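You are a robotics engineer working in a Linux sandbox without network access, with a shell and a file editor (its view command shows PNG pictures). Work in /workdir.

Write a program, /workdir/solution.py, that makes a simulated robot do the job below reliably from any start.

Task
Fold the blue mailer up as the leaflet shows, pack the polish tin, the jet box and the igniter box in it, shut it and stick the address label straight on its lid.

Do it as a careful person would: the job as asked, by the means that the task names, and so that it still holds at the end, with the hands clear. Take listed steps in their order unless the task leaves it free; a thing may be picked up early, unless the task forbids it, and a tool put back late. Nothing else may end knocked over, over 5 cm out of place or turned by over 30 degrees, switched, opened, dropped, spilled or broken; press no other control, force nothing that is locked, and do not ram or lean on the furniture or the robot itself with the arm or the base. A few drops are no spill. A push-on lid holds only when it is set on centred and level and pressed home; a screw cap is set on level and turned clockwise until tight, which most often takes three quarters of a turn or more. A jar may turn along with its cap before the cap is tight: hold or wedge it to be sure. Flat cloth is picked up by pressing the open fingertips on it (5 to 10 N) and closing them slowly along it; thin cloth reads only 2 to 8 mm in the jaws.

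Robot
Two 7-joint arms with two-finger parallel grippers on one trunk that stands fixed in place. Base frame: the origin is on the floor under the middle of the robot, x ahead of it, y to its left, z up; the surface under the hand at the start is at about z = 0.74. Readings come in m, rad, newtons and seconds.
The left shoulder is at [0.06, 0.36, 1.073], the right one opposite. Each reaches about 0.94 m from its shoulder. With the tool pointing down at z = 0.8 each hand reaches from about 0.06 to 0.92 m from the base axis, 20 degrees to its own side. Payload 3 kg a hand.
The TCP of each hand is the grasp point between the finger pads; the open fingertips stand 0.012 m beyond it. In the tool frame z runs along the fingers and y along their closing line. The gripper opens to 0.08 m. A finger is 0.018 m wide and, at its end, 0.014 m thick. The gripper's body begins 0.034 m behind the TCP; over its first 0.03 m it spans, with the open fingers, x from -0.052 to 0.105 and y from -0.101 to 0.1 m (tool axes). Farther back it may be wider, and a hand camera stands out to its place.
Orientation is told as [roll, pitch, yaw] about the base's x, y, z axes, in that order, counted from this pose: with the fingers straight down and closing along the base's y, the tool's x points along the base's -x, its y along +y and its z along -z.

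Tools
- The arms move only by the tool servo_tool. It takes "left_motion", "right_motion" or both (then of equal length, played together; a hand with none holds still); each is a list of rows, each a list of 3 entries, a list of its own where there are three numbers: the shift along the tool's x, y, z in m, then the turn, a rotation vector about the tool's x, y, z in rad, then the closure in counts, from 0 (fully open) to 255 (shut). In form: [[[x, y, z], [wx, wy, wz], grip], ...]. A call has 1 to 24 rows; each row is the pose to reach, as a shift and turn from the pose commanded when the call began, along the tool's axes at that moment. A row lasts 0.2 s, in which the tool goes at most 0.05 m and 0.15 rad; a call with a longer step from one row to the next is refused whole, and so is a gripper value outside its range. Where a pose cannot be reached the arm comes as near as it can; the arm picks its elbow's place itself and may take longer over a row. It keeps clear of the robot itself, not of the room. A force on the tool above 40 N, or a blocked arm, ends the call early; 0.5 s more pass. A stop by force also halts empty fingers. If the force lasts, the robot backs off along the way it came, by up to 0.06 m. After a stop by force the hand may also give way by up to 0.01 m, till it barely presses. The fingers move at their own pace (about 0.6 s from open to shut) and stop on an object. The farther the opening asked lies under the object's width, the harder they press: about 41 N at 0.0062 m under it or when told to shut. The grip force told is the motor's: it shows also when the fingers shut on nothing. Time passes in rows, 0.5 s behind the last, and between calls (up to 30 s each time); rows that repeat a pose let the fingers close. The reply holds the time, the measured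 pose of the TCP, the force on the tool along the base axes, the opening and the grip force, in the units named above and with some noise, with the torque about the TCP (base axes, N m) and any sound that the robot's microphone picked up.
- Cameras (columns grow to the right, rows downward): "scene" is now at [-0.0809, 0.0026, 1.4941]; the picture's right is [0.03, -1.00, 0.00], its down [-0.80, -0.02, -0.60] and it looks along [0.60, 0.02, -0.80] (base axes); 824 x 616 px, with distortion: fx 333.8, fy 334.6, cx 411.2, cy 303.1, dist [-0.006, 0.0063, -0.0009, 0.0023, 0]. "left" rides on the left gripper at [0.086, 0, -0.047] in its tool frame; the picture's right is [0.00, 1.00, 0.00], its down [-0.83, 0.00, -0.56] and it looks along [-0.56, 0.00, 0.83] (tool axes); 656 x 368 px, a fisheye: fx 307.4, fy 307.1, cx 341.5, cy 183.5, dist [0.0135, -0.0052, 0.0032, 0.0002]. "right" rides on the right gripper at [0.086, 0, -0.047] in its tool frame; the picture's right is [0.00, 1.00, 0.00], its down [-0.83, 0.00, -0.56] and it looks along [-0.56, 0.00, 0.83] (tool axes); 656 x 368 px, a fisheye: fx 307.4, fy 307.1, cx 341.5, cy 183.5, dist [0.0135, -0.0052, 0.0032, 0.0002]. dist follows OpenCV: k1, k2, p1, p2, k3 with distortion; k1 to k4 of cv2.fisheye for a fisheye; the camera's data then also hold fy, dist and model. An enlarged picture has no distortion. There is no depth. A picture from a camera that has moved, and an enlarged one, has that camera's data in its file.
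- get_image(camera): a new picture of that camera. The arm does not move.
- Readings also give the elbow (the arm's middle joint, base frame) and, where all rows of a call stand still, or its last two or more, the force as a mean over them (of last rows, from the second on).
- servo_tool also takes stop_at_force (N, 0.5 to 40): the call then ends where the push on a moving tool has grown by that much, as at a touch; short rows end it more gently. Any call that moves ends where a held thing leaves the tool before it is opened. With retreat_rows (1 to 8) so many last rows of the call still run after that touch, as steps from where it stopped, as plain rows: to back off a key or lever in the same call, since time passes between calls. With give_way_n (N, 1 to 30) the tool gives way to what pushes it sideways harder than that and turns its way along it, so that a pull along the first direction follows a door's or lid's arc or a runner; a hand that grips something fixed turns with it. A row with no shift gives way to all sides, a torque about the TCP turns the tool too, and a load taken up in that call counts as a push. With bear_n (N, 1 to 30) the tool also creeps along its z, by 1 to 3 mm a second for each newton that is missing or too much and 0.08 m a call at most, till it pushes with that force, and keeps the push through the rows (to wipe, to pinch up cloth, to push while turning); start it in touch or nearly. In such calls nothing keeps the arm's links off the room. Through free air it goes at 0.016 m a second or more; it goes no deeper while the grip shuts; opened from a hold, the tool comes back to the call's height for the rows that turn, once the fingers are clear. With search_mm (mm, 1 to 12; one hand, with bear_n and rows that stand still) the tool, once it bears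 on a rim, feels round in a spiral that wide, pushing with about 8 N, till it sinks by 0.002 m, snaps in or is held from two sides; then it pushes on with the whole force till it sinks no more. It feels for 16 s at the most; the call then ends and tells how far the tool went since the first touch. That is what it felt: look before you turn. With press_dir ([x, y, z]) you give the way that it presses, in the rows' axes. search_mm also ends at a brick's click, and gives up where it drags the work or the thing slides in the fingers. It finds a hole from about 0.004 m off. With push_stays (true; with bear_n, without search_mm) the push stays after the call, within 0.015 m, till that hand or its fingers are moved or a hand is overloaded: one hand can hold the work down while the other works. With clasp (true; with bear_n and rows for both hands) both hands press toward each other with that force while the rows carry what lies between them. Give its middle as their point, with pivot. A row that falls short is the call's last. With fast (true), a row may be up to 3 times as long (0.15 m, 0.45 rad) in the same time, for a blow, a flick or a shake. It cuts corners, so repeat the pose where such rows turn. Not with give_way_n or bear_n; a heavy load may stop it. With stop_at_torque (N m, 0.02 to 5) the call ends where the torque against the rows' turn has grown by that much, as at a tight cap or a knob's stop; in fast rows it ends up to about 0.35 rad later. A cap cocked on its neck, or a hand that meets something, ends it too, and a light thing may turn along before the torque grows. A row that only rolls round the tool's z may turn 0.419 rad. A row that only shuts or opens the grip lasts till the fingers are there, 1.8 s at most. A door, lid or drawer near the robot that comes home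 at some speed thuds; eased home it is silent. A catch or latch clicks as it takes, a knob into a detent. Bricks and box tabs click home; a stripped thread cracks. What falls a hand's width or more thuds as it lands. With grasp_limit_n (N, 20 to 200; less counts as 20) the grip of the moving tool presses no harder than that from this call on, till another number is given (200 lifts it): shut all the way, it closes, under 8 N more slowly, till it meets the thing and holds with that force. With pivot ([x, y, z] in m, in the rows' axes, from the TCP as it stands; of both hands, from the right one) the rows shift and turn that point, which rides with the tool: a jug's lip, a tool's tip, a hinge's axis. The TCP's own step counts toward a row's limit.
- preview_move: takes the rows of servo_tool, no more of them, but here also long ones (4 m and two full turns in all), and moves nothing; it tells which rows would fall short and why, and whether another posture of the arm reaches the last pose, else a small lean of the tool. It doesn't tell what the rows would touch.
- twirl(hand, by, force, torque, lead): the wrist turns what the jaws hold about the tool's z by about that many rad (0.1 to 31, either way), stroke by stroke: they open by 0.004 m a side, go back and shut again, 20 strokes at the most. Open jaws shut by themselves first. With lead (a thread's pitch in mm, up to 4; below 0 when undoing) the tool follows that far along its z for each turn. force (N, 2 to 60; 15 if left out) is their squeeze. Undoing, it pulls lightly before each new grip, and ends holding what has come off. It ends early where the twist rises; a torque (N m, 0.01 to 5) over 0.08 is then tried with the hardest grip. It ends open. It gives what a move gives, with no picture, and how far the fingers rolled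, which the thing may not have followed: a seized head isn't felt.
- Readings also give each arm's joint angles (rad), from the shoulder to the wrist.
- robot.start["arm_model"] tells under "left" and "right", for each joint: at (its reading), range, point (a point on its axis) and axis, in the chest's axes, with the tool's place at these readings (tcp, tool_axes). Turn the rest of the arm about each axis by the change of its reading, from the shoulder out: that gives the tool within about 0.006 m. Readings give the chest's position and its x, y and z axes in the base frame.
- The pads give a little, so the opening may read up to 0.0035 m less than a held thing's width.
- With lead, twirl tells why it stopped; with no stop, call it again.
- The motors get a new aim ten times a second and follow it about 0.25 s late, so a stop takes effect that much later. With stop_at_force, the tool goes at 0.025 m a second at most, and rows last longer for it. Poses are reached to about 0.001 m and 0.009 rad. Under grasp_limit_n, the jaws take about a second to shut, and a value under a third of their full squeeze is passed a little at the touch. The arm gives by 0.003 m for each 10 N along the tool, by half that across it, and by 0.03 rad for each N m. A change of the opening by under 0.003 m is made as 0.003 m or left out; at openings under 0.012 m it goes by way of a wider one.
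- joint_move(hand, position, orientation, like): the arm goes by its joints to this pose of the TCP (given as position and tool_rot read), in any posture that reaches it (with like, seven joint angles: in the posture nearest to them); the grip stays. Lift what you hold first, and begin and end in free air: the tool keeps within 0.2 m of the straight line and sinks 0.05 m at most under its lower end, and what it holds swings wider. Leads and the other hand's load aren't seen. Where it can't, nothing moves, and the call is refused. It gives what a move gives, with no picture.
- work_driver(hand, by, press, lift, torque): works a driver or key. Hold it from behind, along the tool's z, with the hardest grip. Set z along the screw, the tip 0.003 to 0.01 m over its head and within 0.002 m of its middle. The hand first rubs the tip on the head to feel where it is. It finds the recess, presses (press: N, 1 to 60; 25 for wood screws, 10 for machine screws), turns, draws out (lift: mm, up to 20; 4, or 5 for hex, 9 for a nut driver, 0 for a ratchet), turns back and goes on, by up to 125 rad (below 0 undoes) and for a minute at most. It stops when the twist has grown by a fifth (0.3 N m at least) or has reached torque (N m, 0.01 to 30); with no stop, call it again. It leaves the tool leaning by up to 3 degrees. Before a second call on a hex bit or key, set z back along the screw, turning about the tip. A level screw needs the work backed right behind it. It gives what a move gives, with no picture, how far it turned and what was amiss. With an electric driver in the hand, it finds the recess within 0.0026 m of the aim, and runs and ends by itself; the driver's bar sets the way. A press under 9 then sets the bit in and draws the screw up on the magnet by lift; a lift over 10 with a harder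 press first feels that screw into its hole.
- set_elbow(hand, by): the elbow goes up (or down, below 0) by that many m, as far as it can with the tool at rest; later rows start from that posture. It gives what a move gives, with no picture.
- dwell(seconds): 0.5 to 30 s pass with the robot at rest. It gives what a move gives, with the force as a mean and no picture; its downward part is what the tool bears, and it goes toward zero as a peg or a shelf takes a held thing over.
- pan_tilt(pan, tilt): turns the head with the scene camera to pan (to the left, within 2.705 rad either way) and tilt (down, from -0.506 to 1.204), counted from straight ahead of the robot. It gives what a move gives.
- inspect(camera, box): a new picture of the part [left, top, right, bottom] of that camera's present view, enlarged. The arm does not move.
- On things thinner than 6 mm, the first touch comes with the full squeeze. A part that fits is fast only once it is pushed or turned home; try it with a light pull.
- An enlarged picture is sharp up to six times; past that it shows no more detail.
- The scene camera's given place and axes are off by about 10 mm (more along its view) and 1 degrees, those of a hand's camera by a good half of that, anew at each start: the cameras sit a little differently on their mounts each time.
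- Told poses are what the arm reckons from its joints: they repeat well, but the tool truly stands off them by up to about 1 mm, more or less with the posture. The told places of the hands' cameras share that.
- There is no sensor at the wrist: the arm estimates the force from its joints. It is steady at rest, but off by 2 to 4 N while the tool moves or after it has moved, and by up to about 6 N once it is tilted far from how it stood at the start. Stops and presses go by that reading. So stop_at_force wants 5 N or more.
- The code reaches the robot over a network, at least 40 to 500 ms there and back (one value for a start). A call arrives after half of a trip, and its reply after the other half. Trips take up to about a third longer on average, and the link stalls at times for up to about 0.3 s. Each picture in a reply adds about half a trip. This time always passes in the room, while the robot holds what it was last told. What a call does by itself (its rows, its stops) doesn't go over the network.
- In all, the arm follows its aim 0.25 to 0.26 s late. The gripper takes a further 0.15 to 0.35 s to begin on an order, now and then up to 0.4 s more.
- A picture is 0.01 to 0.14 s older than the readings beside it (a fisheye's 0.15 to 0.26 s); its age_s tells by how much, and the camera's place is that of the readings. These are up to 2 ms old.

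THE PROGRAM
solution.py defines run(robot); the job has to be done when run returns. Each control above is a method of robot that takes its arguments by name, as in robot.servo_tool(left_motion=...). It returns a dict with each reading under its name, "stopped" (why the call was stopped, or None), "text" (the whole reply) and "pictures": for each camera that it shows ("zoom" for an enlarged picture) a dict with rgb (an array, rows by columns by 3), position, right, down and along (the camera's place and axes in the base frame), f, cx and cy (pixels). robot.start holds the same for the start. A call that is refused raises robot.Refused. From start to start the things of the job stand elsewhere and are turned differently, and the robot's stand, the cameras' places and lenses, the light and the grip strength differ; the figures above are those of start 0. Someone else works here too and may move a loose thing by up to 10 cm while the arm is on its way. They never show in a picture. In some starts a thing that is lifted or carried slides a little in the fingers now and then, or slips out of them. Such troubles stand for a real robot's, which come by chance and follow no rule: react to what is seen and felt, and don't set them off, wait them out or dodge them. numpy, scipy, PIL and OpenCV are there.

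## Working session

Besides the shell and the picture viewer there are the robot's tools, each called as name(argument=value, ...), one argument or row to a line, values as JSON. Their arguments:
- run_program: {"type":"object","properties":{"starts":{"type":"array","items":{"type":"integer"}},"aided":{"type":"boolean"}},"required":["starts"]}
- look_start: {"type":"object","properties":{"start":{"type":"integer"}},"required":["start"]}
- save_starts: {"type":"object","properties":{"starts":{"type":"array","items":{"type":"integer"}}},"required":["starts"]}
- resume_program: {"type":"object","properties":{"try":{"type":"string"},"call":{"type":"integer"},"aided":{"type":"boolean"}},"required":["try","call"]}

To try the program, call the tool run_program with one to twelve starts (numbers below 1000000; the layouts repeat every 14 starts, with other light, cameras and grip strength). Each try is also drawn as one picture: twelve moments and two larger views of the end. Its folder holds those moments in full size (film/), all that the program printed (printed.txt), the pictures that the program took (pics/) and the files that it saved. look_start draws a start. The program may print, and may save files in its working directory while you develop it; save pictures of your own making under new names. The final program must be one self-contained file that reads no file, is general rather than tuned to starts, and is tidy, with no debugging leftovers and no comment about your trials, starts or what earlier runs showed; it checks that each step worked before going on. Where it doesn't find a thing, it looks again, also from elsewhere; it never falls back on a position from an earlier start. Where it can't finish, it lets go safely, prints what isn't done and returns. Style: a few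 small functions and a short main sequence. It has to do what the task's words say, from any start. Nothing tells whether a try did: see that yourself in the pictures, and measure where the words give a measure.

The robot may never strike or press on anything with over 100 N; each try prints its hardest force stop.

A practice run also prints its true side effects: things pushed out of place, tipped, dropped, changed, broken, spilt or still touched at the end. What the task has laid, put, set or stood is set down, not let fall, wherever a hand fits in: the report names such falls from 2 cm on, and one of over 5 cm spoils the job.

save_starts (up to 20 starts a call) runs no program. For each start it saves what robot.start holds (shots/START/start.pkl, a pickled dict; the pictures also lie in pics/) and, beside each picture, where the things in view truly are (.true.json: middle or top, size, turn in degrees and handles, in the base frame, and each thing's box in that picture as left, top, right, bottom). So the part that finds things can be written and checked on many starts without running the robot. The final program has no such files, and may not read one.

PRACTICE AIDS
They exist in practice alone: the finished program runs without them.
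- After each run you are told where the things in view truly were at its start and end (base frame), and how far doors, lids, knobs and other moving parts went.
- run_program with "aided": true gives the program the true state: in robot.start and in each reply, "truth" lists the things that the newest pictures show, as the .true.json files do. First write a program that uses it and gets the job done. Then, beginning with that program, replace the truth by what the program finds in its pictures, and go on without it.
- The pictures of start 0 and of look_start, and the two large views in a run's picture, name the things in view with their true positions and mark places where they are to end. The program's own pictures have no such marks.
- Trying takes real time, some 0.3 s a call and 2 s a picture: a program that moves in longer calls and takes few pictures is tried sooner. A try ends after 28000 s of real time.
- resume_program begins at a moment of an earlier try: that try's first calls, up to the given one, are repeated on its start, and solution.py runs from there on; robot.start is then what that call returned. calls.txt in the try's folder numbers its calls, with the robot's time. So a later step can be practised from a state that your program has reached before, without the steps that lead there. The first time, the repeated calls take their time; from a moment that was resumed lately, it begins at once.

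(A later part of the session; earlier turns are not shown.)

```bash
cd /workdir && grep -n "^def " dev/fold.py | tr '\n' ' '; grep -n -A22 "def roll_inner\|def latch\|def roll" dev/fold.py | cut -c1-260 | head -50; grep -l "click" runs/*/printed.txt | tr '\n' ' '
```

```text
1:def lowest(R, gap=0): 5:def home(g, h): 7:def rise(g, h, z=1010): 10:def hold(g, M, h, u, v, R, force=18, gap=80, over=90): 15:def tip_at(g, M, h, point): return M.into(g.measured(h)[0] + g.measured(h)[1] @ point) 16:def swing(hinge, out, radius, angle): return np.array([*(np.array(hinge) + np.array(out) * radius * cosd(angle)), radius * sind(angle)]) 17:def trace(g, M, h, path, hinge, out, point, split=99, spots=[(110, -70, 60)]): 22:def lift_edge(g, M, h, hinge, out, length, R, point, squeeze, top, pace=3): 36:def look(g, M, tag, spots=((-70, 0, 20), (110, 0, 60))): 39:def raise_front(g, M, A): 46:def pinch_front(g, M, h, v, rest=34): 53:def crease_back(g, M, A): 66:def slide(g, M, h, N): 70:def hold_flap(g, M, h, u, v, gap=0, lean=0): 73:def push_lid(g, M, h, rest, top): 82:def overfold_back(g, M, rest=30, top=140): 86:def sweep(hinge, start, sense, reach, angle, R, finger, half): 90:def back_ear(g, M, h): 100:def overfold_front(g, M, h): 107:def front_ear(g, M, h): 121:def leave(g, h): g.let_off(h, [0, 0, 20]); g.shift(h, [0, 0, 110]) 122:def take_flap(g, M, h, rest): 128:def side_wall(g, M, h, tilt=13, u=-25): 155:def drop_flap(g, M, h, v=48): 158:def grip_flap(g, M, h, v=48): 162:def carry_box(g, M, h, N): runs/067_start0/printed.txt runs/070_start0/printed.txt runs/072_start0/printed.txt runs/081_start9/printed.txt 
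```

```bash
cd /workdir; ls; wc -l src/*; cat src/1geo.py src/2*.py
```

```text
__pycache__
a.png
all.png
b.png
build
dev
geo0.py
mk
mont
pics
pr
rect.py
runs
shots
solution.py
src
src_089
start0
t.py
  102 src/1geo.py
  157 src/2see.py
   58 src/3things.py
   95 src/4arms.py
  132 src/5job.py
  279 src/6fold.py
  227 src/7pack.py
   56 src/8main.py
 1106 total
"""Folds the blue mailer, packs it, shuts it and labels it.

Lengths are in mm and angles in degrees. A thing's own frame has u ahead, v to the left and z up; a hand is also the sign
of its side. The hinges of the mailer are named as its panels, and count from 0 in the flat blank.
"""
import contextlib
import re

import cv2
import numpy as np
from scipy.optimize import minimize
from scipy.spatial.transform import Rotation

LEFT, RIGHT = 1, -1
NAME = {LEFT: 'left', RIGHT: 'right'}
DOWN = np.diag([-1., 1., -1.])
UP = np.array([0., 0., 1.])
TABLE = 740
TIP = (0, 0, 12)
LENS = (86, 0, -47)
SIGHT = (-.56, 0, .83)
POSTURE = [0, -.47, 0, 2.58, 0, 1.04, 0]


class Trouble(Exception):
    """A step did not work."""


def require(condition, trouble):
    if not condition:
        raise Trouble(trouble)


# ---------------------------------------------------------------- geometry

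def sin(degrees):
    return np.sin(np.radians(degrees))


def cos(degrees):
    return np.cos(np.radians(degrees))


def turn(axis, degrees):
    c, s, i = cos(degrees), sin(degrees), 'xyz'.index(axis)
    return np.roll([[1, 0, 0], [0, c, -s], [0, s, c]], (i, i), (0, 1))


def aim(yaw=0, lean=0, roll=0):
    """Tool axes: at yaw 0 the camera is on the robot's side, lean raises the camera, roll tips the closing line."""
    return turn('z', yaw) @ turn('y', lean) @ turn('x', roll) @ DOWN


class Frame:
    def __init__(self, origin, axes):
        self.origin, self.axes = np.array(origin, float), axes

    def out(self, points):
        return self.origin + np.asarray(points, float) @ self.axes.T

    def into(self, points):
        return (np.asarray(points, float) - self.origin) @ self.axes

    def turned(self, about, axis, degrees):
        axes = self.axes @ turn(axis, degrees)
        return Frame(self.out(about) - axes @ about, axes)

    def pose(self, place, tool, point=TIP, gap=None):
        """The hand's pose that brings a point of the tool to a place in this frame; without a gap the jaws stay as they are."""
        return self.out(np.asarray(place, float) - tool @ point), self.axes @ tool, gap

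    def carry(self, goal, pose):
        """Where a hand's pose goes when this frame is taken to the goal."""
        return goal.out(self.into(pose[0])), goal.axes @ self.axes.T @ pose[1], pose[2]


def frame(state):
    axes = turn('z', state['yaw']) @ turn('y', state.get('pitch', 0)) @ turn('x', state.get('roll', 0))
    return Frame([state[k] for k in 'xyz'], axes)


def swing(hinge, out, radius, angle):
    """The point of a panel at a radius from its level hinge; out is the way that the panel points when it lies flat."""
    return np.array([*(np.array(hinge) + np.array(out) * radius * cos(angle)), radius * sin(angle)])


def lowest(tool, gap=0):
    """The point of the fingertips that meets a level surface first."""
    dip = np.sign(np.round(tool[2, :2], 2))
    return np.array([-9 * dip[0], -(gap / 2 + 14) * dip[1], 12])


def behind(point, push, tool):
    """Where the middle of a fingertip is that pushes a point of the card this way."""
    return point - np.array(push) * (1.5 + np.abs(push @ tool[:, :2]) @ (9, 7))


def finger(side, gap):
    """The middle of one fingertip."""
    return 0, side * (gap / 2 + 7), 12


# ---------------------------------------------------------------- seeing

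MOUNTS = {(camera, i): 10 if i < 3 else 1 for camera in ('scene', 'left', 'right') for i in range(6)}


class View:
    """A picture and its camera. A state holds each camera's mounting error under (camera, 0..5)."""

    def __init__(self, picture, camera, white=1):
        self.picture, self.camera = picture, camera
        self.rgb = cv2.GaussianBlur((picture['rgb'] / white).astype(np.float32), (0, 0), .7)
        self.told = Frame(np.array(picture['position']) * 1000, np.column_stack([picture[k] for k in ('right', 'down', 'along')]))

    def eye(self, state):
        error = [state.get((self.camera, i), 0.) for i in range(6)]
        return Frame(self.told.out(error[:3]), self.told.axes @ Rotation.from_rotvec(np.radians(error[3:])).as_matrix())

    def project(self, state, points):
        p, lens = self.eye(state).into(points), self.picture
        flat, k = p[..., :2] / np.maximum(p[..., 2:], 1), lens.get('dist', np.zeros(5))
        q = (flat ** 2).sum(-1, keepdims=True) + 1e-12
        if lens.get('model') == 'fisheye':
            angle = np.arctan(np.sqrt(q))
            flat = flat * angle * np.polyval([*k[::-1], 1], angle ** 2) / np.sqrt(q)
        else:
            skew = np.array([k[3], k[2]])
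            flat = flat * (1 + k[0] * q + k[1] * q * q + 2 * (flat @ skew)[..., None]) + skew * q
        return flat * [lens['f'], lens.get('fy', lens['f'])] + [lens['cx'], lens['cy']]

    def colours(self, pixels):
        return cv2.remap(self.rgb, pixels.astype(np.float32), None, cv2.INTER_LINEAR, borderValue=(np.nan,) * 3)


class Shape:
    """A thing of one colour, as a tree of convex panels: name -> (parent, hinge's middle, way out, corners, cut edges)."""

    def __init__(self, panels, tint, size, thickness=0, fold=0):
        self.panels, self.tint, self.size, self.half, self.fold = panels, tint, size, thickness / 2, fold
        self.sides, rows = [], []
        for i, (_, _, _, corners, cut) in enumerate(panels.values()):
            a = np.array(corners, float)
            along = np.roll(a, -1, 0) - a
            outward = along[:, ::-1] * [1, -1] / np.hypot(*along.T)[:, None]
            outward *= np.sign(((a - a.mean(0)) * outward).sum(1))[:, None]
            self.sides.append((outward, (a * outward).sum(1)))
            for j, count in enumerate(np.ceil(np.hypot(*along.T) / (2 + self.half))):
                rows += [(i, j in cut, *(a[j] + along[j] * k / count), 0, *outward[j], 0) for k in np.arange(.5, count)]
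        rows = np.array(rows)
        self.owner, self.cut, self.points, self.outward = rows[:, 0].astype(int), rows[:, 1] > 0, rows[:, 2:5], rows[:, 5:]

    def frames(self, state):
        found = {None: frame(state)}
        for name, (parent, hinge, way, _, _) in self.panels.items():
            axes = found[parent].axes @ turn('z', way) @ turn('y', -state.get(name, self.fold if parent else 0))
            found[name] = Frame(found[parent].out((*hinge, 0 if parent else self.half)), axes)
        return list(found.values())[1:]

    def edges(self, state, eye):
        """Points along the edges of the faces that are turned to the eye, and at each the ways out of the face and along its edge."""
        frames = self.frames(state)
        origins, axes = np.array([f.origin for f in frames]), np.array([f.axes for f in frames])
        origins += axes[..., 2] * self.half * np.sign(((eye - origins) * axes[..., 2]).sum(1))[:, None]
        spun = lambda vectors: np.einsum('nij,nj->ni', axes[self.owner], vectors)
        return origins[self.owner] + spun(self.points), spun(self.outward), spun(np.cross(UP, self.outward))

    def depth(self, state, eye, points):
        """How far behind each point the eye's ray meets the thing first."""
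        nearest = np.full(len(points), np.inf)
        for panel, (outward, limit) in zip(self.frames(state), self.sides):
            start, rays = panel.into(eye), (points - eye) @ panel.axes
            share = (np.sign(start[2]) * self.half - start[2]) / (rays[:, 2] + 1e-9)
            inside = ((start[:2] + share[:, None] * rays[:, :2]) @ outward.T <= limit).all(1) & (share > 0)
            nearest[inside] = np.minimum(nearest, share)[inside]
        return (nearest - 1) * np.linalg.norm(points - eye, axis=1)

    def outline(self, state, eye):
        """The edges, and which of them show from the eye as a border of the thing's colour."""
        points, outward, along = self.edges(state, eye)
        rim = self.cut & ((self.half == 0) | (((eye - points) * outward).sum(1) > .3 * np.linalg.norm(eye - points, axis=1)))
        free = np.isinf(self.depth(state, eye, points + outward * (1 + self.half)))
        return points, outward, along, (rim | free) & (self.depth(state, eye, points) > -2)


def match(shape, view, state, reach):
    """For the edge points that should show: their index, the picture's normal there, and the nearest border of the colour."""
    points, outward, along, shown = shape.outline(state, view.eye(state).origin)
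    pixels = view.project(state, points)
    normal = view.project(state, points + outward) - pixels
    tangent = view.project(state, points + along) - pixels
    across = tangent[:, ::-1] * [1, -1] / (np.hypot(*tangent.T)[:, None] + 1e-9)
    across *= np.sign((across * normal).sum(1))[:, None]
    steps = np.arange(-reach - 2, reach + 2.1, .5)
    tint = shape.tint(view.colours(pixels[:, None] + across[:, None] * steps[:, None]))
    shown &= np.isfinite(tint[:, len(steps) // 2])
    border = (tint[:, 4:-5] > 0) & (tint[:, 5:-4] <= 0) & (tint[:, :-9] > 0)
    nearest = np.where(border, np.abs(steps[4:-5] + .25), np.inf).argmin(1)
    window = nearest[:, None] + np.arange(9)
    fall = np.nan_to_num(np.take_along_axis(-np.diff(tint), window, 1)).clip(0) ** 2 + 1e-12
    offset = np.where(border.any(1), (fall * (steps[window] + .25)).sum(1) / fall.sum(1), np.nan)
    return np.flatnonzero(shown), across[shown], (pixels + across * offset[:, None])[shown], offset[shown]


def fit(shape, views, start, spread, reaches=(16, 8, 8, 4, 4, 3)):
    """Varies the entries named in spread, held toward start by those spreads, till the edges lie on those in the views."""
    names, scale, change = list(spread), np.array(list(spread.values()), float), np.zeros(len(spread))
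    varied = lambda change: {**start, **{n: start.get(n, 0) + d for n, d in zip(names, change * scale)}}
    for reach in reaches:
        found = [[a[np.isfinite(m[3])] for a in m] for m in (match(shape, view, varied(change), reach) for view in views)]

        def misses(change):
            state = varied(change)
            return np.concatenate([((view.project(state, shape.edges(state, view.eye(state).origin)[0][index]) - border) * across).sum(1)
                                   for view, (index, across, border, _) in zip(views, found)])
        miss = misses(change)
        slope = np.column_stack([(misses(change + step) - miss) / 1e-3 for step in np.eye(len(names)) * 1e-3])
        step = np.zeros(len(names))
        for width in reach / np.array([1, 2, 3, 4, 4]):
            weighted = slope.T / (1 + ((miss + slope @ step) / width) ** 2) ** 2 / width ** 2 / 3
            step = -np.linalg.solve(weighted @ slope + np.eye(len(names)), weighted @ miss + change)
        change = change + step
    return varied(change)


def support(shape, view, state):
    """The share of the edge points that should show which lie on a border of the colour."""
    offset = match(shape, view, state, 2)[3]
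    return np.isfinite(offset).sum() / max(len(offset), 1)


def ground(centre, half, cell):
    """A level square grid of points around a centre."""
    ticks = np.arange(-(half // cell), half // cell + 1) * cell
    return np.stack([*np.meshgrid(ticks, ticks, indexing='ij'), np.zeros((len(ticks),) * 2)], -1) + centre


def table_colour(view):
    """The table is the commonest light colour in front of the robot; all colours are measured against it."""
    seen = view.colours(view.project({}, ground((0, 0, 0), 500, 20) * [.4, 1, 1] + (620, 0, TABLE))).reshape(-1, 3)
    low, high = np.nanpercentile(seen[:, 0], [60, 85])
    return np.median(seen[(seen[:, 0] >= low) & (seen[:, 0] <= high)], 0)


def search(shape, view, state, radius, yaws):
    """The place and turn within a radius where the thing's silhouette covers its colour best, and a score up to 1."""
    centre, eye, best = frame(state).origin, view.eye(state).origin, (-1, state)
    size, cell = shape.size, 1.5 + 2 * shape.half
    seen = (shape.tint(view.colours(view.project(state, ground(centre, radius + size, cell)))) > 0).astype(np.float32)
    patch = ground(centre, size, cell)
    for yaw in yaws:
        inside = np.isfinite(shape.depth({**state, 'yaw': yaw}, eye, patch.reshape(-1, 3))).reshape(patch.shape[:2]).astype(np.float32)
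        band = cv2.dilate(inside, cv2.getStructuringElement(cv2.MORPH_ELLIPSE, (5, 5))) - inside
        scores = cv2.matchTemplate(seen, inside / inside.sum() - band / band.sum(), cv2.TM_CCORR)
        x, y = centre[:2] + (np.array(np.unravel_index(scores.argmax(), scores.shape)) - (len(scores) - 1) / 2) * cell
        best = max(best, (scores.max(), {**state, 'x': x, 'y': y, 'yaw': yaw}), key=lambda pair: pair[0])
    return best[1], best[0]
```

```bash
cd /workdir; cat src/3*.py src/4*.py
```

```text
def tint(*rules):
    """A measure that is positive where, for each rule, the weighted red, green and blue pass its last number."""
    rules = np.array(rules, np.float32)
    return lambda rgb: (rgb @ rules[:, :3].T - rules[:, 3]).min(-1)


def oblong(length, half_width, start=0):
    return [(start, -half_width), (length, -half_width), (length, half_width), (start, half_width)]


def mailer_panels():
    ear = [(0, -28.5), (4, -29), (54.5, -29), (58, -25.5), (58, 13.7), (32, 27), (0, 28.7)]
    wing = [(0, 3.2), (10, 4.6), (20, 10), (39, 27), (54.5, 53), (54.5, 94.3), (0, 113.8)]
    flap = [(0, -83), (40, -83), (51.7, -76), (57.2, -62), (57.2, 62), (51.7, 76), (40, 83), (0, 83)]
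    inner = [(0, -59.3), (61.3, -56.5), (61.3, 56.5), (0, 59.3)]
    flipped = lambda corners, sign: [(t, sign * w) for t, w in corners]
    panels = {'base': (None, (0, 0), 0, oblong(61.5, 98, -61.5), []),
              'front wall': ('base', (-61.5, 0), 180, oblong(62.9, 96.5), [1]),
              'back wall': ('base', (61.5, 0), 0, oblong(63, 96.5), []),
              'lid': ('back wall', (63, 0), 0, oblong(119.6, 88.5), []),
              'tuck flap': ('lid', (119.6, 0), 0, flap, range(7))}
    for h, side in NAME.items():
        panels.update({f'{side} front ear': ('front wall', (32.2, -h * 95), -h * 90, flipped(ear, h), range(6)),
                       f'{side} back ear': ('back wall', (32.2, h * 95), h * 90, flipped(ear, -h), range(6)),
                       f'{side} wing': ('lid', (0, h * 87), h * 90, flipped(wing, -h), range(6)),
                       f'{side} wall': ('base', (0, h * 98.3), h * 90, oblong(63.1, 63.5), [0, 2]),
                       f'{side} wall top': (f'{side} wall', (63.1, 0), 0, oblong(6.8, 59.5), [0, 2]),
                       f'{side} inner wall': (f'{side} wall top', (6.8, 0), 0, inner, range(3))})
    return panels


def carton_panels(length, width, height):
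    panels = {'top': (None, (0, 0), 0, oblong(length / 2, width / 2, -length / 2), [])}
    for way, out, across in ((0, length, width), (90, width, length), (180, length, width), (270, width, length)):
        panels[way] = ('top', (cos(way) * out / 2, sin(way) * out / 2), way, oblong(height, across / 2), [])
    return panels


def sheet_panels(corners):
    return {'top': (None, (0, 0), 0, corners, range(len(corners)))}


MAILER = Shape(mailer_panels(), tint((-.55, -.5, 1, .06)), 330, thickness=3)
LABEL = Shape(sheet_panels(oblong(47.5, 35, -47.5)), tint((1, 0, 0, .8)), 70)
TIN = Shape(sheet_panels([(24 * cos(a), 24 * sin(a)) for a in range(0, 360, 15)]), lambda rgb: rgb[..., 2] - .85 * rgb[..., :2].min(-1), 40)
JETS = Shape(carton_panels(56, 40, 17), tint((-1, .73, 0, .01), (0, 1, -1, 0)), 60, fold=-90)
IGNITER = Shape(carton_panels(85, 32, 17), tint((1, -.95, -.95, .03), (0, -3.5, 5, 0)), 70, fold=-90)

# shape, half length, half width, and about how high its top is over the table
THINGS = {'polish tin': (TIN, 27, 27, 23), 'jet box': (JETS, 28, 20, 23), 'igniter box': (IGNITER, 42.5, 16, 25), 'label': (LABEL, 47.5, 35, 75)}
# an item's place across the mailer, and the roll of the hand that puts it there
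ITEMS = {'polish tin': (41, 12), 'jet box': (-48, -12), 'igniter box': (-7, 0)}

# The room (u from, u to, v from, v to) that the mailer and the hands need while it is open, half folded, packed and shut.
ROOM_OPEN = [(-85, 60, -298, 0), (-85, 76, -243, 243), (0, 172, -233, 165), (0, 240, -152, 152), (0, 312, -95, 95)]
ROOM_HALF = [(-85, 76, -243, 112), (-58, 8, -378, 0), (0, 130, -170, 170)]
ROOM_PACK = [(-75, 85, -112, 112), (50, 75, -145, 145)]
ROOM_SHUT = [(-75, 130, -200, 112), (40, 145, -262, 100)]


# ---------------------------------------------------------------- moving

class Arms:
    """Takes the hands through poses (position, tool axes, gap or None) in the base frame."""

    def __init__(self, robot):
        self.robot, self.reply, self.clicks = robot, robot.start, 0
        self.gap = {h: 80 for h in NAME}
        self.goal = {h: self.measured(h) for h in NAME}

    def read(self, h, what):
        return np.array(self.reply[f'{NAME[h]}_{what}'])

    def measured(self, h):
        return self.read(h, 'position') * 1000, Rotation.from_euler('xyz', self.read(h, 'tool_rot')).as_matrix() @ DOWN, None

    def opening(self, h):
        return self.read(h, 'opening') * 1000

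    def fill_in(self, paths, step):
        """The paths with so many poses between that none lies more than a step or 8 degrees from the one before."""
        dense = {h: [] for h in paths}
        for legs in zip(*[zip([self.goal[h], *path], path) for h, path in paths.items()]):
            spins = [Rotation.from_matrix(a[1].T @ b[1]).as_rotvec() for a, b in legs]
            lengths = [np.linalg.norm(b[0] - a[0]) / step for a, b in legs] + [np.linalg.norm(spin) / .14 for spin in spins]
            count = max(int(np.ceil(max(lengths) - 1e-3)), 1)
            for h, (a, b), spin in zip(paths, legs, spins):
                self.gap[h] = self.gap[h] if b[2] is None else b[2]
                dense[h] += [(a[0] + (b[0] - a[0]) * k, a[1] @ Rotation.from_rotvec(spin * k).as_matrix(), self.gap[h])
                             for k in np.arange(1, count + 1) / count]
        return dense

    def rows(self, h, poses):
        start, axes, _ = self.goal[h]
        return [[((p - start) @ axes / 1000).tolist(), Rotation.from_matrix(axes.T @ tool).as_rotvec().tolist(), 255 - 255 * float(gap) / 80]
                for p, tool, gap in poses]

    def send(self, paths, options):
        """One call of the servo; gives the number of rows that are done with."""
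        self.reply = self.robot.servo_tool(**{f'{NAME[h]}_motion': self.rows(h, path) for h, path in paths.items()}, **options)
        self.clicks += self.reply['text'].count('click')
        stop = self.reply['stopped']
        if stop:
            self.goal = {h: self.measured(h) for h in NAME}
            if 'left the tool' in stop:
                return max(int(re.search(r'row (\d+)', stop)[1]) - 1, 1)
            require('as was asked' in stop, stop)
            return 10 ** 6
        for h, path in paths.items():
            here, there = self.measured(h), path[-1]
            short = np.linalg.norm(here[0] - there[0]) > 17 or Rotation.from_matrix(here[1].T @ there[1]).magnitude() > .07
            self.goal[h] = here if short or 'bear_n' in options else (*there[:2], None)
            require(not short, f'the {NAME[h]} hand fell short')
        return 24

    def play(self, paths, step=40, **options):
        paths = self.fill_in(paths, step)
        while all(paths.values()):
            done = self.send({h: path[:24] for h, path in paths.items()}, options)
            paths = {h: path[done:] for h, path in paths.items()}

    def move(self, h, *poses, **options):
        self.play({h: poses}, **options)

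    def shift(self, h, by, **options):
        self.move(h, (self.goal[h][0] + by, self.goal[h][1], None), **options)

    def jaws(self, h, gap):
        self.move(h, (*self.goal[h][:2], gap))

    def holds(self, h, width):
        return abs(self.opening(h) - width) < 1.2 + width / 12

    def grip(self, h, width, what):
        self.jaws(h, 0)
        require(self.holds(h, width), f'the {what} is not in the jaws')

    def press(self, h, force):
        """Presses down with a force that stays till the hand is moved."""
        self.move(h, *[self.goal[h]] * 8, bear_n=force, press_dir=(-self.goal[h][1][2]).tolist(), push_stays=True)

    def let_off(self, h, by=(0, 0, 20)):
        self.shift(h, by)
        self.goal[h] = self.measured(h)

    def park(self, *hands):
        """Takes hands, or both, out of the scene camera's sight of the table, and their elbows back up."""
        self.play({h: [(np.array([450, h * 390, TABLE + 320]), aim(-h * 20), None)] for h in hands or NAME})
        for h in hands or NAME:
            if abs(self.read(h, 'joint angles')[0]) > .3:
                self.reply = self.robot.joint_move(hand=NAME[h], position=self.read(h, 'position').tolist(),
                                                   orientation=self.read(h, 'tool_rot').tolist(), like=POSTURE)
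                self.goal[h] = self.measured(h)
```

```bash
cd /workdir; cat src/5*.py src/6*.py
```

```text
# ---------------------------------------------------------------- keeping track

class Job(Arms):
    """The arms, the cameras and what is known of the mailer."""

    def __init__(self, robot):
        super().__init__(robot)
        self.white, self.state, self.overview, self.clutter, self.loose = {}, {}, None, None, list(THINGS)

    @property
    def box(self):
        return frame(self.state)

    def at(self, *pose, **more):
        return self.box.pose(*pose, **more)

    def tip(self, h, point):
        place, axes, _ = self.measured(h)
        return self.box.into(place + axes @ point)

    def picture(self, camera):
        picture = self.robot.get_image(camera=camera)['pictures'][camera]
        if camera not in self.white:
            self.white[camera] = table_colour(View(picture, camera))
        return View(picture, camera, self.white[camera])

    def zoom(self, centre, half):
        """An enlarged picture from the scene camera that reaches half to either side of a point."""
        view = self.overview
        reach = half * view.picture['f'] / np.linalg.norm(centre - view.told.origin) * np.array([[-1, -.75], [1, .75]])
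        corners = np.clip(view.project(self.state, centre) + reach, 0, view.rgb.shape[1::-1])
        picture = self.robot.inspect(camera='scene', box=corners.astype(int).ravel().tolist())['pictures']['zoom']
        return View(picture, 'scene', self.white['scene'])

    def look(self, hinges={}):
        """Parks the hands and finds the mailer anew, with the angles of hinges that are to be near the given ones."""
        self.park()
        view = self.zoom(self.box.out((40, 0, 40)), 310)
        self.state = track(view, {**self.state, **hinges}, hinges)

    def confirm(self):
        """Makes sure, just before touching it, that nobody has moved the mailer."""
        seen, _ = search(MAILER, self.zoom(self.box.out((40, 0, 40)), 380), self.state, 120, [self.state['yaw']])
        require(np.linalg.norm(frame(seen).origin - self.box.origin) < 12, 'the mailer was moved')

    def placed(self, x, y, z, yaw=0):
        """The state of another thing, seen by the same cameras."""
        return {**{key: self.state[key] for key in MOUNTS}, 'x': x, 'y': y, 'z': z, 'yaw': yaw}


def track(view, state, hinges):
    """Finds the mailer near its last place, and tries the hinges at all angles up to a little over the ones in the state."""
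    def agreement(state):
        return np.where(np.isfinite(match(MAILER, view, state, 3)[3]), 1, -1).sum()
    state, score = search(MAILER, view, state, 120, state['yaw'] + np.arange(-12, 13, 3))
    require(score > .3, 'the mailer is not in sight')
    state = fit(MAILER, [view], state, {'x': 10, 'y': 10, 'yaw': 3})
    for name in hinges:
        state = max(({**state, name: angle} for angle in np.arange(state[name] + 12, -30, -2)), key=agreement)
    return fit(MAILER, [view], state, {'x': 10, 'y': 10, 'yaw': 3, **{name: 8 for name in hinges}})


def view_from_above(job, h, spot, yaw, height):
    tool = aim(-h * yaw, 15)
    sight = tool @ SIGHT
    job.move(h, *[job.at((*spot, 0) + sight / sight[2] * height, tool, LENS, 80)] * 2)
    return job.picture(NAME[h])


def find_blank(job):
    """Searches the table for the flat blank, turning the head if need be."""
    job.park()
    for pan in (None, 0, .5, -.5):
        if pan is not None:
            job.robot.pan_tilt(pan=pan, tilt=.9)
        job.overview = job.picture('scene')
        job.state, score = search(MAILER, job.overview, dict(x=500, y=0, z=TABLE, yaw=0), 400, range(-45, 46, 3))
        if score > .35:
            return
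    raise Trouble('the blank is not in sight')


def survey(job):
    """Views the blank with all three cameras, which gives its place and how each camera sits on its mount."""
    find_blank(job)
    views = [job.zoom(job.box.out((60, 0, 0)), 310)]
    for h in NAME:
        views += [view_from_above(job, h, (70, h * v), yaw, height) for v, yaw, height in ((190, 15, 340), (0, 15, 280), (50, 135, 340))]
        job.park(h)
    job.state = fit(MAILER, views, job.state, {**MOUNTS, 'x': 50, 'y': 50, 'z': 2, 'yaw': 5}, (40, 30, 20, 12, 8, 5, 3, 3, 2))
    require(all(support(MAILER, view, job.state) > .5 for view in views), 'the views of the blank do not agree')
    job.clutter = clutter(job, job.zoom(job.box.out((60, 0, 0)), 560))


def clutter(job, view):
    """The edges of all else on the table, and of the table itself, as points."""
    points, eye = ground(job.box.origin, 520, 4), view.eye(job.state).origin
    steep = cv2.morphologyEx(view.colours(view.project(job.state, points)), cv2.MORPH_GRADIENT, np.ones((3, 3))).max(-1) > .2
    card = np.isfinite(MAILER.depth(job.state, eye, points.reshape(-1, 3))).reshape(steep.shape)
    return points[steep & (cv2.dilate(card.astype(np.uint8), np.ones((7, 7))) == 0)]


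def clearest(job, room, berth=0):
    """The place nearest to the best reach of both arms at which the mailer has this room, and the items a berth."""
    view = job.zoom(job.box.out((60, 0, 0)), 560)
    found = {name: spot(job, name, view) for name in job.loose}
    points = np.vstack([job.clutter] + [outline(name, state, berth if name in ITEMS else 6) for name, (state, score) in found.items() if score > .45])

    def cost(place):
        u, v, _ = Frame((*place[:2], 0), turn('z', place[2])).into(points).T
        inside = np.max([np.min([u - near, far - u, v - right, left - v], 0) for near, far, right, left in room], 0)
        return inside.clip(0).sum() + np.sum(((place - (490, 0, 2)) / (4, 10, 1.2)) ** 2)
    steps = np.vstack([np.zeros(3), np.diag([25, 25, 4])])
    starts = [(x, job.state['y'] + y, 0) for x in (job.state['x'], 490) for y in (-60, 0, 60)]
    best = min((minimize(cost, start, method='Nelder-Mead', options={'initial_simplex': start + steps}) for start in starts), key=lambda r: r.fun)
    return dict(zip(('x', 'y', 'yaw'), best.x))


def spot(job, name, view, near=None):
    """Searches a view for a thing: close to a place, or else all over the table. Gives its state and a score."""
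    shape, length, width, height = THINGS[name]
    start = job.placed(*(frame(near).origin if near else (520, 0, job.state['z'] + height)))
    return search(shape, view, start, 130 if near else 600, range(-90, 90, 9) if length > width else [0])


def outline(name, state, berth=0):
    """Points around a thing's top."""
    length, width = THINGS[name][1:3]
    ring = np.array([(cos(a), sin(a), 0) for a in range(0, 360, 8)])
    return frame(state).out(ring / (np.abs(ring).max(1)[:, None] if length > width else 1) * (length + berth, width + berth, 0))


# ---------------------------------------------------------------- folding the tray

def hold(job, h, spot, tool, gap, force):
    """Presses the card on the table with a hand that hovers over the spot."""
    tip = lowest(tool, gap)
    job.move(h, job.at((*spot, 60), tool, tip, gap), job.at((*spot, 12), tool, tip))
    job.move(h, job.at((*spot, 3), tool, tip), step=3)
    job.press(h, force)


def hold_base(job, h):
    job.move(h, job.at((55, h * 100, 120), aim(-90 * h, -22), gap=80))
    job.confirm()
    hold(job, h, (55, h * 80), aim(-90 * h, -22), 80, 20)


def hold_side(job, h):
    """Holds the blank by a side flap, out of the way of the lid and of the other hand."""
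    u, v, lean, gap = (5, 197, 0, 80) if h == LEFT else (-14, -170, -12, 70)
    job.move(h, job.at((u, v + h * 20, 140), aim(-90 * h), gap=gap))
    job.confirm()
    hold(job, h, (u, v), aim(-90 * h, lean), gap, 23)


def leave(job, h):
    job.let_off(h)
    job.shift(h, (0, 0, 110))


def farther_hand(job):
    return LEFT if job.state['y'] < -30 else RIGHT


def check_hinge(job, name, expected, least, others={}):
    job.look({**others, name: expected})
    require(job.state[name] > least, f'the {name} stands at {job.state[name]:.0f} degrees only')


def raise_front(job):
    """Pushes a fingertip against the edge of the flat front wall and swings the wall up by friction."""
    h = farther_hand(job)
    tool, tip, v = aim(-90 * h), (0, h * 14, 12), h * 30
    hold_base(job, -h)
    job.move(h, job.at((-133, v, 120), tool, tip, 0), job.at((-131, v, 10), tool, tip))
    job.move(h, job.at((-131, v, 4), tool, tip))
    error = job.tip(h, tip) - (-131, v, 4)
    at = lambda place: job.at(place - error, tool, tip)
    job.move(h, at((-131, v, 2)))
    job.move(h, at((-131, v, -2.5)), step=.6)
    error[2] -= job.tip(h, tip)[2] - .3
    job.move(h, at((-131, v, 4)), at((-131, v, 4)), at((-131, v, 1.3)))
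    job.move(h, at((-117.3, v, 1.3)), step=1)
    hinge = (job.tip(h, tip)[0] + 62.5, v)
    job.move(h, at(swing(hinge, (-1, 0), 58.3, 0) - 3 * UP), step=.8)
    angles = (0, 2.7, 6.7, 12.6, 20.8, 29, 37.3, 45.5, 53.8, 62, 70, 72)
    job.move(h, *[at(swing(hinge, (-1, 0), 58.3, a) + min(a, 10) * .15 * UP) for a in angles])
    job.move(h, job.at((-125, v, 60), tool, tip), step=10)
    job.shift(h, (0, 0, 70))
    leave(job, -h)
    check_hinge(job, 'front wall', 33, 22)


def pinch_front(job, h, v):
    """Takes the leaning front wall between half open jaws, sets it upright and grips it."""
    start, tool = swing((-61.5, v), (-1, 0), 62.5, job.state['front wall']) + (8, 0, -12), aim(-90 * h)
    job.move(h, job.at(start + 100 * UP, tool, gap=40), job.at(start + 45 * UP, tool))
    job.move(h, job.at(start, tool), job.at(start + (11, 0, 0), tool), job.at((-76, v, 38), aim(-90 * h, -10)),
             job.at((-61.5, v, 42), aim(-90 * h, -20)), step=8)
    job.grip(h, 3, 'front wall')


def slide(job, h, place, lift=0):
    """Takes the mailer to a place by the card that the hand grips."""
    start, box = job.goal[h], job.box
    job.state.update(place)
    end = box.carry(job.box, start)
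    job.move(h, *[(pose[0] + z * UP, *pose[1:]) for pose, z in ((start, lift), (end, lift), (end, lift / 2))], step=15)
    job.move(h, end, step=2)


def crease_back(job):
    """Draws the blank to where there is room, holds its back wall down and swings the base up by the front wall."""
    h, place = farther_hand(job), clearest(job, ROOM_OPEN)
    tool, holder, v = aim(-90 * h, -20), aim(180, -24, -8 * h), h * 80
    hold_base(job, -h)
    pinch_front(job, h, v)
    job.let_off(-h)
    job.move(-h, job.at((60, -h * 150, 140), aim(90 * h, -22)))
    slide(job, h, place)
    job.move(-h, job.at((80, -h * 150, 140), aim(135 * h, -24), gap=0), job.at((110, -h * 150, 140), holder))
    hold(job, -h, (85, -h * 88), holder, 0, 18)
    at = lambda a: job.at(swing((61.5, v), (-1, 0), 123, a) + 1.5 * UP, turn('y', a / 5) @ tool, TIP - 40.5 * tool[2])
    job.move(h, *[at(a) for a in (*range(5, 81, 5), *range(72, 34, -8))])
    job.let_off(-h, job.box.axes @ (10, 0, 28))
    job.move(-h, job.at((130, -h * 270, 130), aim(180)))
    job.move(h, *[at(a) for a in range(30, -1, -6)])
    job.move(h, job.at((-66, v, 40), tool, gap=40))
    job.move(h, job.at((-95, v, 32), aim(-90 * h)), job.at((-100, v, 100), aim(-90 * h)), step=15)
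    job.play({k: [job.at((0, k * 260, 200), aim(-90 * k))] for k in NAME})
    check_hinge(job, 'back wall', 28, 18, {'front wall': 50})


def lid_pose(job, h, rest, angle, by=(0, 0, 0)):
    """The pose in which one finger bears the tuck flap with the back wall at this angle."""
    depth = np.interp(angle, [rest, rest + 25, 90], [26, 12, 22])
    tool = turn('y', np.interp(angle, [95, 140], [2, 15])) @ aim(-90 * h, np.interp(angle, [95, 140], [-18, 0]))
    place = swing((61.5, h * 48), (1, 0), 238, angle) + swing((0, 0), (1, 0), -depth, max(angle, 90))
    return job.at(place + by, tool, (0, h * 40, 12), 80)


def push_lid(job, h, top):
    """Swings the lid up by the tip of its tuck flap, which ends between the open jaws."""
    rest = min(job.state['back wall'], 64)
    job.move(h, job.at((100, h * 130, 270), aim(-90 * h)), *[lid_pose(job, h, rest, rest, by) for by in ((22, 0, 60), (22, 0, 0), (6, 0, -4))])
    job.move(h, *[lid_pose(job, h, rest, a) for a in (*np.arange(rest, rest + 16, 2), *np.arange(rest + 16, top, 5), top)])
    return rest


def overfold_back(job):
    """Folds the back wall far over, so that it springs back less."""
    hold_side(job, LEFT)
    rest = push_lid(job, RIGHT, 140)
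    job.move(RIGHT, *[lid_pose(job, RIGHT, rest, a) for a in range(132, 60, -8)], *[lid_pose(job, RIGHT, rest, 64, (22, 0, z)) for z in (0, 50)])
    job.move(RIGHT, job.at((60, -220, 280), aim(70)))
    leave(job, LEFT)
    check_hinge(job, 'back wall', 62, 38)


def on_ear(hinge, h, sense, angle, reach, tool):
    """Where the fingertip is that holds an upright ear at this angle; sense is the way it turns."""
    along = turn('z', sense * angle) @ (0, h, 0)
    return behind(hinge + reach * along, sense * np.cross(UP, along), tool)


def fold_back_ear(job, h):
    def at(a, by=(0, 0, 0)):
        gap, hinge = np.interp(a, [40, 90], [80, 46]), (np.interp(a, [0, 40, 90, 150], [76, 68, 74, 82]), h * 95, 26)
        tool = aim(-h * np.interp(a, [0, 80], [70, 0]), np.interp(a, [0, 120], [-18, -10]), -h * np.interp(a, [60, 120], [0, 10]))
        return job.at(on_ear(hinge, h, h, a, np.interp(a, [0, 90, 140], [48, 44, 38]), tool) + by, tool, finger(h, gap), gap)
    ear = f'{NAME[h]} back ear'
    hold_side(job, -h)
    job.move(h, *[at(-8, (24, h * v, z)) for v, z in ((80, 170), (45, 90), (35, 30), (30, -2), (0, -2))])
    job.move(h, *[at(a) for a in range(-8, 171, 12)], at(170, (10, 0, 0)), step=12)
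    job.move(h, at(150, (0, 0, 5)), at(130, (-3, 0, 15)), at(130, (-15, 0, 70)), step=15)
    job.move(h, job.at((-20, h * 170, 140), aim(0)))
    leave(job, -h)
    check_hinge(job, ear, 92, 70, {'back wall': 45})


def overfold_front(job, h=LEFT):
    """Folds the front wall far over and holds it there, so that it stays upright."""
    tool, tip, hinge = aim(0, 6, -h * 4), (-9, -h * 14, 12), (-61.5, h * 60)

    def at(a, by=(0, 0, 0)):
        place = swing(hinge, (-1, 0), 62.5, a) - (1.5, 0, 7) if a <= 90 else swing(hinge, (-1, 0), 56, a - 2) + 1.5 * UP
        return job.at(place + by, tool, tip)
    hold_side(job, -h)
    job.move(h, *[job.at(place, tool, tip, 0) for place in ((-90, h * 110, 130), (-117, h * 60, 70), (-117, h * 60, 34))])
    job.move(h, *[at(a) for a in range(54, 139, 6)], step=12)
    job.move(h, at(138, (3, 0, -20)), step=2)
    job.robot.dwell(seconds=3)
    job.move(h, *[at(a) for a in range(138, 70, -9)], job.at((-85, h * 80, 110), tool, tip), step=12)
    leave(job, -h)
    check_hinge(job, 'front wall', 87, 80, {'left front ear': -15, 'right front ear': -15})


def fold_front_ear(job, h):
    """Starts the ear with the near finger, sweeps it in with the far one, then squeezes it against the front wall."""
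    def at(a, side, by=(0, 0, 0)):
        tool, hinge = aim(-h * 90, np.interp(a, [90, 130], [-20, -12])), (-63.5, h * 95, np.interp(a, [60, 110], [12, 26]))
        return job.at(on_ear(hinge, h, -h, a, np.interp(a, [0, 90, 140], [46, 44, 40]), tool) + by, tool, finger(side * h, 50), 50)
    squeeze = lambda gap, u=-66, z=26: job.at((u + gap / 2, h * 60, z), aim(-h * 90, -12), gap=gap)
    ear = f'{NAME[h]} front ear'
    hold_side(job, -h)
    job.move(h, at(-20, -1, (-10, h * 20, 110)), at(-20, -1, (-12, h * 5, 50)), at(-20, -1, (-12, 0, 0)))
    job.move(h, *[at(a, -1) for a in range(-20, 81, 10)], at(60, -1, (0, h * 36, 0)), at(25, 1, (0, h * 20, 0)), step=13)
    job.move(h, *[at(a, 1) for a in range(30, 141, 10)], step=12)
    job.move(h, *[squeeze(gap, -69) for gap in (40, 34, 28, 22, 17, 13)], *[squeeze(13)] * 3, step=6)
    job.move(h, *[squeeze(gap) for gap in (20, 28, 36, 44, 52, 60, 70, 80, 80)], squeeze(80, -77, 30), squeeze(80, -80, 90), step=15)
    leave(job, -h)
    check_hinge(job, ear, 90, 70, {'front wall': 86})


def on_flap(job, h, gap=None, by=(0, 0, 0)):
    """The pose around the tuck flap of the upright lid."""
    return job.at(np.add((61.5, h * 48, 207), by), aim(-90 * h, -25), gap=gap)


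def clamp_flap(job, h):
    job.grip(h, 3, 'tuck flap')
    job.shift(h, -3.5 * UP)


def raise_lid(job, h):
    """Sets the lid upright by its tuck flap, grips that and presses the mailer on the table with it."""
    hold_side(job, -h)
    push_lid(job, h, 86)
    job.move(h, *[on_flap(job, h, gap, (-max(gap / 2 - 4, 0), 0, 0)) for gap in (80, 60, 40, 24, 12, 12, 0)], step=6)
    clamp_flap(job, h)
    job.state['back wall'] = 89
    leave(job, -h)


def grip_flap(job, h):
    job.move(h, job.at((20, h * 200, 290), aim(-60 * h), gap=50))
    job.confirm()
    job.move(h, on_flap(job, h, 50, (-1.5, h * 27, 63)), on_flap(job, h, 50, (-1.5, 0, 0)))
    clamp_flap(job, h)


def drop_flap(job, h):
    job.move(h, on_flap(job, h, by=UP), step=3)
    job.jaws(h, 50)
    job.move(h, on_flap(job, h, by=(0, h * 27, 63)), job.at((20, h * 260, 270), aim(-60 * h)))


def lift_side(job, h, u, tilt=13):
    """Tilts the mailer with the hand at the tuck flap, gets a finger under the side flap and swings that upright."""
    box, held = job.box, job.goal[-h]
    tilted = lambda a: box.turned((0, -h * 98, 0), 'x', h * a)

    def under(a, lean=0, by=(0, 0, 0)):
        place = swing((u, h * 98.3), (0, h), np.interp(a, [0, 45, 90], [131.7, 133, 131]), a) + 1.5 * UP
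        return tilted(lean).pose(place + turn('x', -h * lean) @ by, aim(0, 0, -h * np.interp(a, [0, 90], [30, 15])), (0, -h * 14, 0), 0)
    job.move(-h, *[box.carry(tilted(a), held) for a in (*range(1, tilt, 4), tilt, tilt)])
    job.move(h, under(-7, tilt, (0, h * 30, 110)), under(-7, tilt, (0, h * 22, 0)), under(-7, tilt))
    job.move(h, *[under(a, tilt) for a in range(-4, 25, 4)], step=8)
    shares = np.linspace(.2, 1, 5)
    job.play({h: [under(24 + 26 * k, tilt * (1 - k)) for k in shares], -h: [box.carry(tilted(tilt * (1 - k)), held) for k in shares]})
    job.move(h, *[under(a) for a in range(55, 91, 5)], step=10)


def roll_wall(job, h, u):
    """Rolls the inner wall over with one finger while the other comes down outside, then presses its tabs home."""
    def rolling(a):
        tool = aim(0, 0, -h * np.interp(a, [90, 150, 200, 240], [15, 8, 8, 0]))
        card = swing((u, h * (98.3 if a <= 180 else 91.5)), (0, h), np.interp(a, [90, 180, 181, 270], [54, 48, 41, 38]), a) + 64.6 * UP
        place = behind(card, (0, -h * sin(a), cos(a)), tool)
        gap = max(105 - h * place[1], 0)
        return job.at(place, tool, finger(-h, gap), gap)
    astride = lambda gap, z: job.at((u, h * (100.5 - gap / 2), z), aim(0), gap=gap)
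    job.move(h, *[rolling(a) for a in range(100, 241, 10)], astride(30, 27), step=10)
    job.clicks = 0
    for z in (16.5, 18.5, 15):
        job.move(h, *[astride(gap, 26) for gap in (22, 18, 14, 14, 14)], astride(14, 23), step=10)
        job.move(h, astride(14, z), step=1.5)
        job.move(h, *[astride(0, z)] * 5)
        job.move(h, astride(0, 14.5), *[astride(13, 14.5)] * 4, step=1.5)
        job.move(h, astride(13, 11.5), step=1)
        if job.clicks:
            break
    job.move(h, astride(13, 22), *[astride(40, 24)] * 2, astride(40, 100), job.at((u - 20, h * 200, 150), aim(0)), step=20)


def fold_side(job, h, u=-25):
    if h == LEFT:
        raise_lid(job, -h)
    else:
        move_box(job, -h, ROOM_HALF)
        grip_flap(job, -h)
    lift_side(job, h, u)
    roll_wall(job, h, u)
    job.park(h)
    drop_flap(job, -h)
    upright = ('wall', 'wall top', 'inner wall', 'front ear', 'back ear')
    job.state.update({'front wall': 89, 'back wall': 90, **{f'{NAME[h]} {name}': 90 for name in upright}})
    check_hinge(job, f'{NAME[h]} wall', 90, 80, {'back wall': 90})
    require(job.clicks, f'the tabs of the {NAME[h]} wall did not click home')


def move_box(job, h, room, berth=0):
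    place = clearest(job, room, berth)
    if np.linalg.norm([(place[key] - job.state[key]) * weight for key, weight in (('x', 1), ('y', 1), ('yaw', 4))]) > 20:
        grip_flap(job, h)
        slide(job, h, place, lift=11)
        drop_flap(job, h)
        job.look()
```

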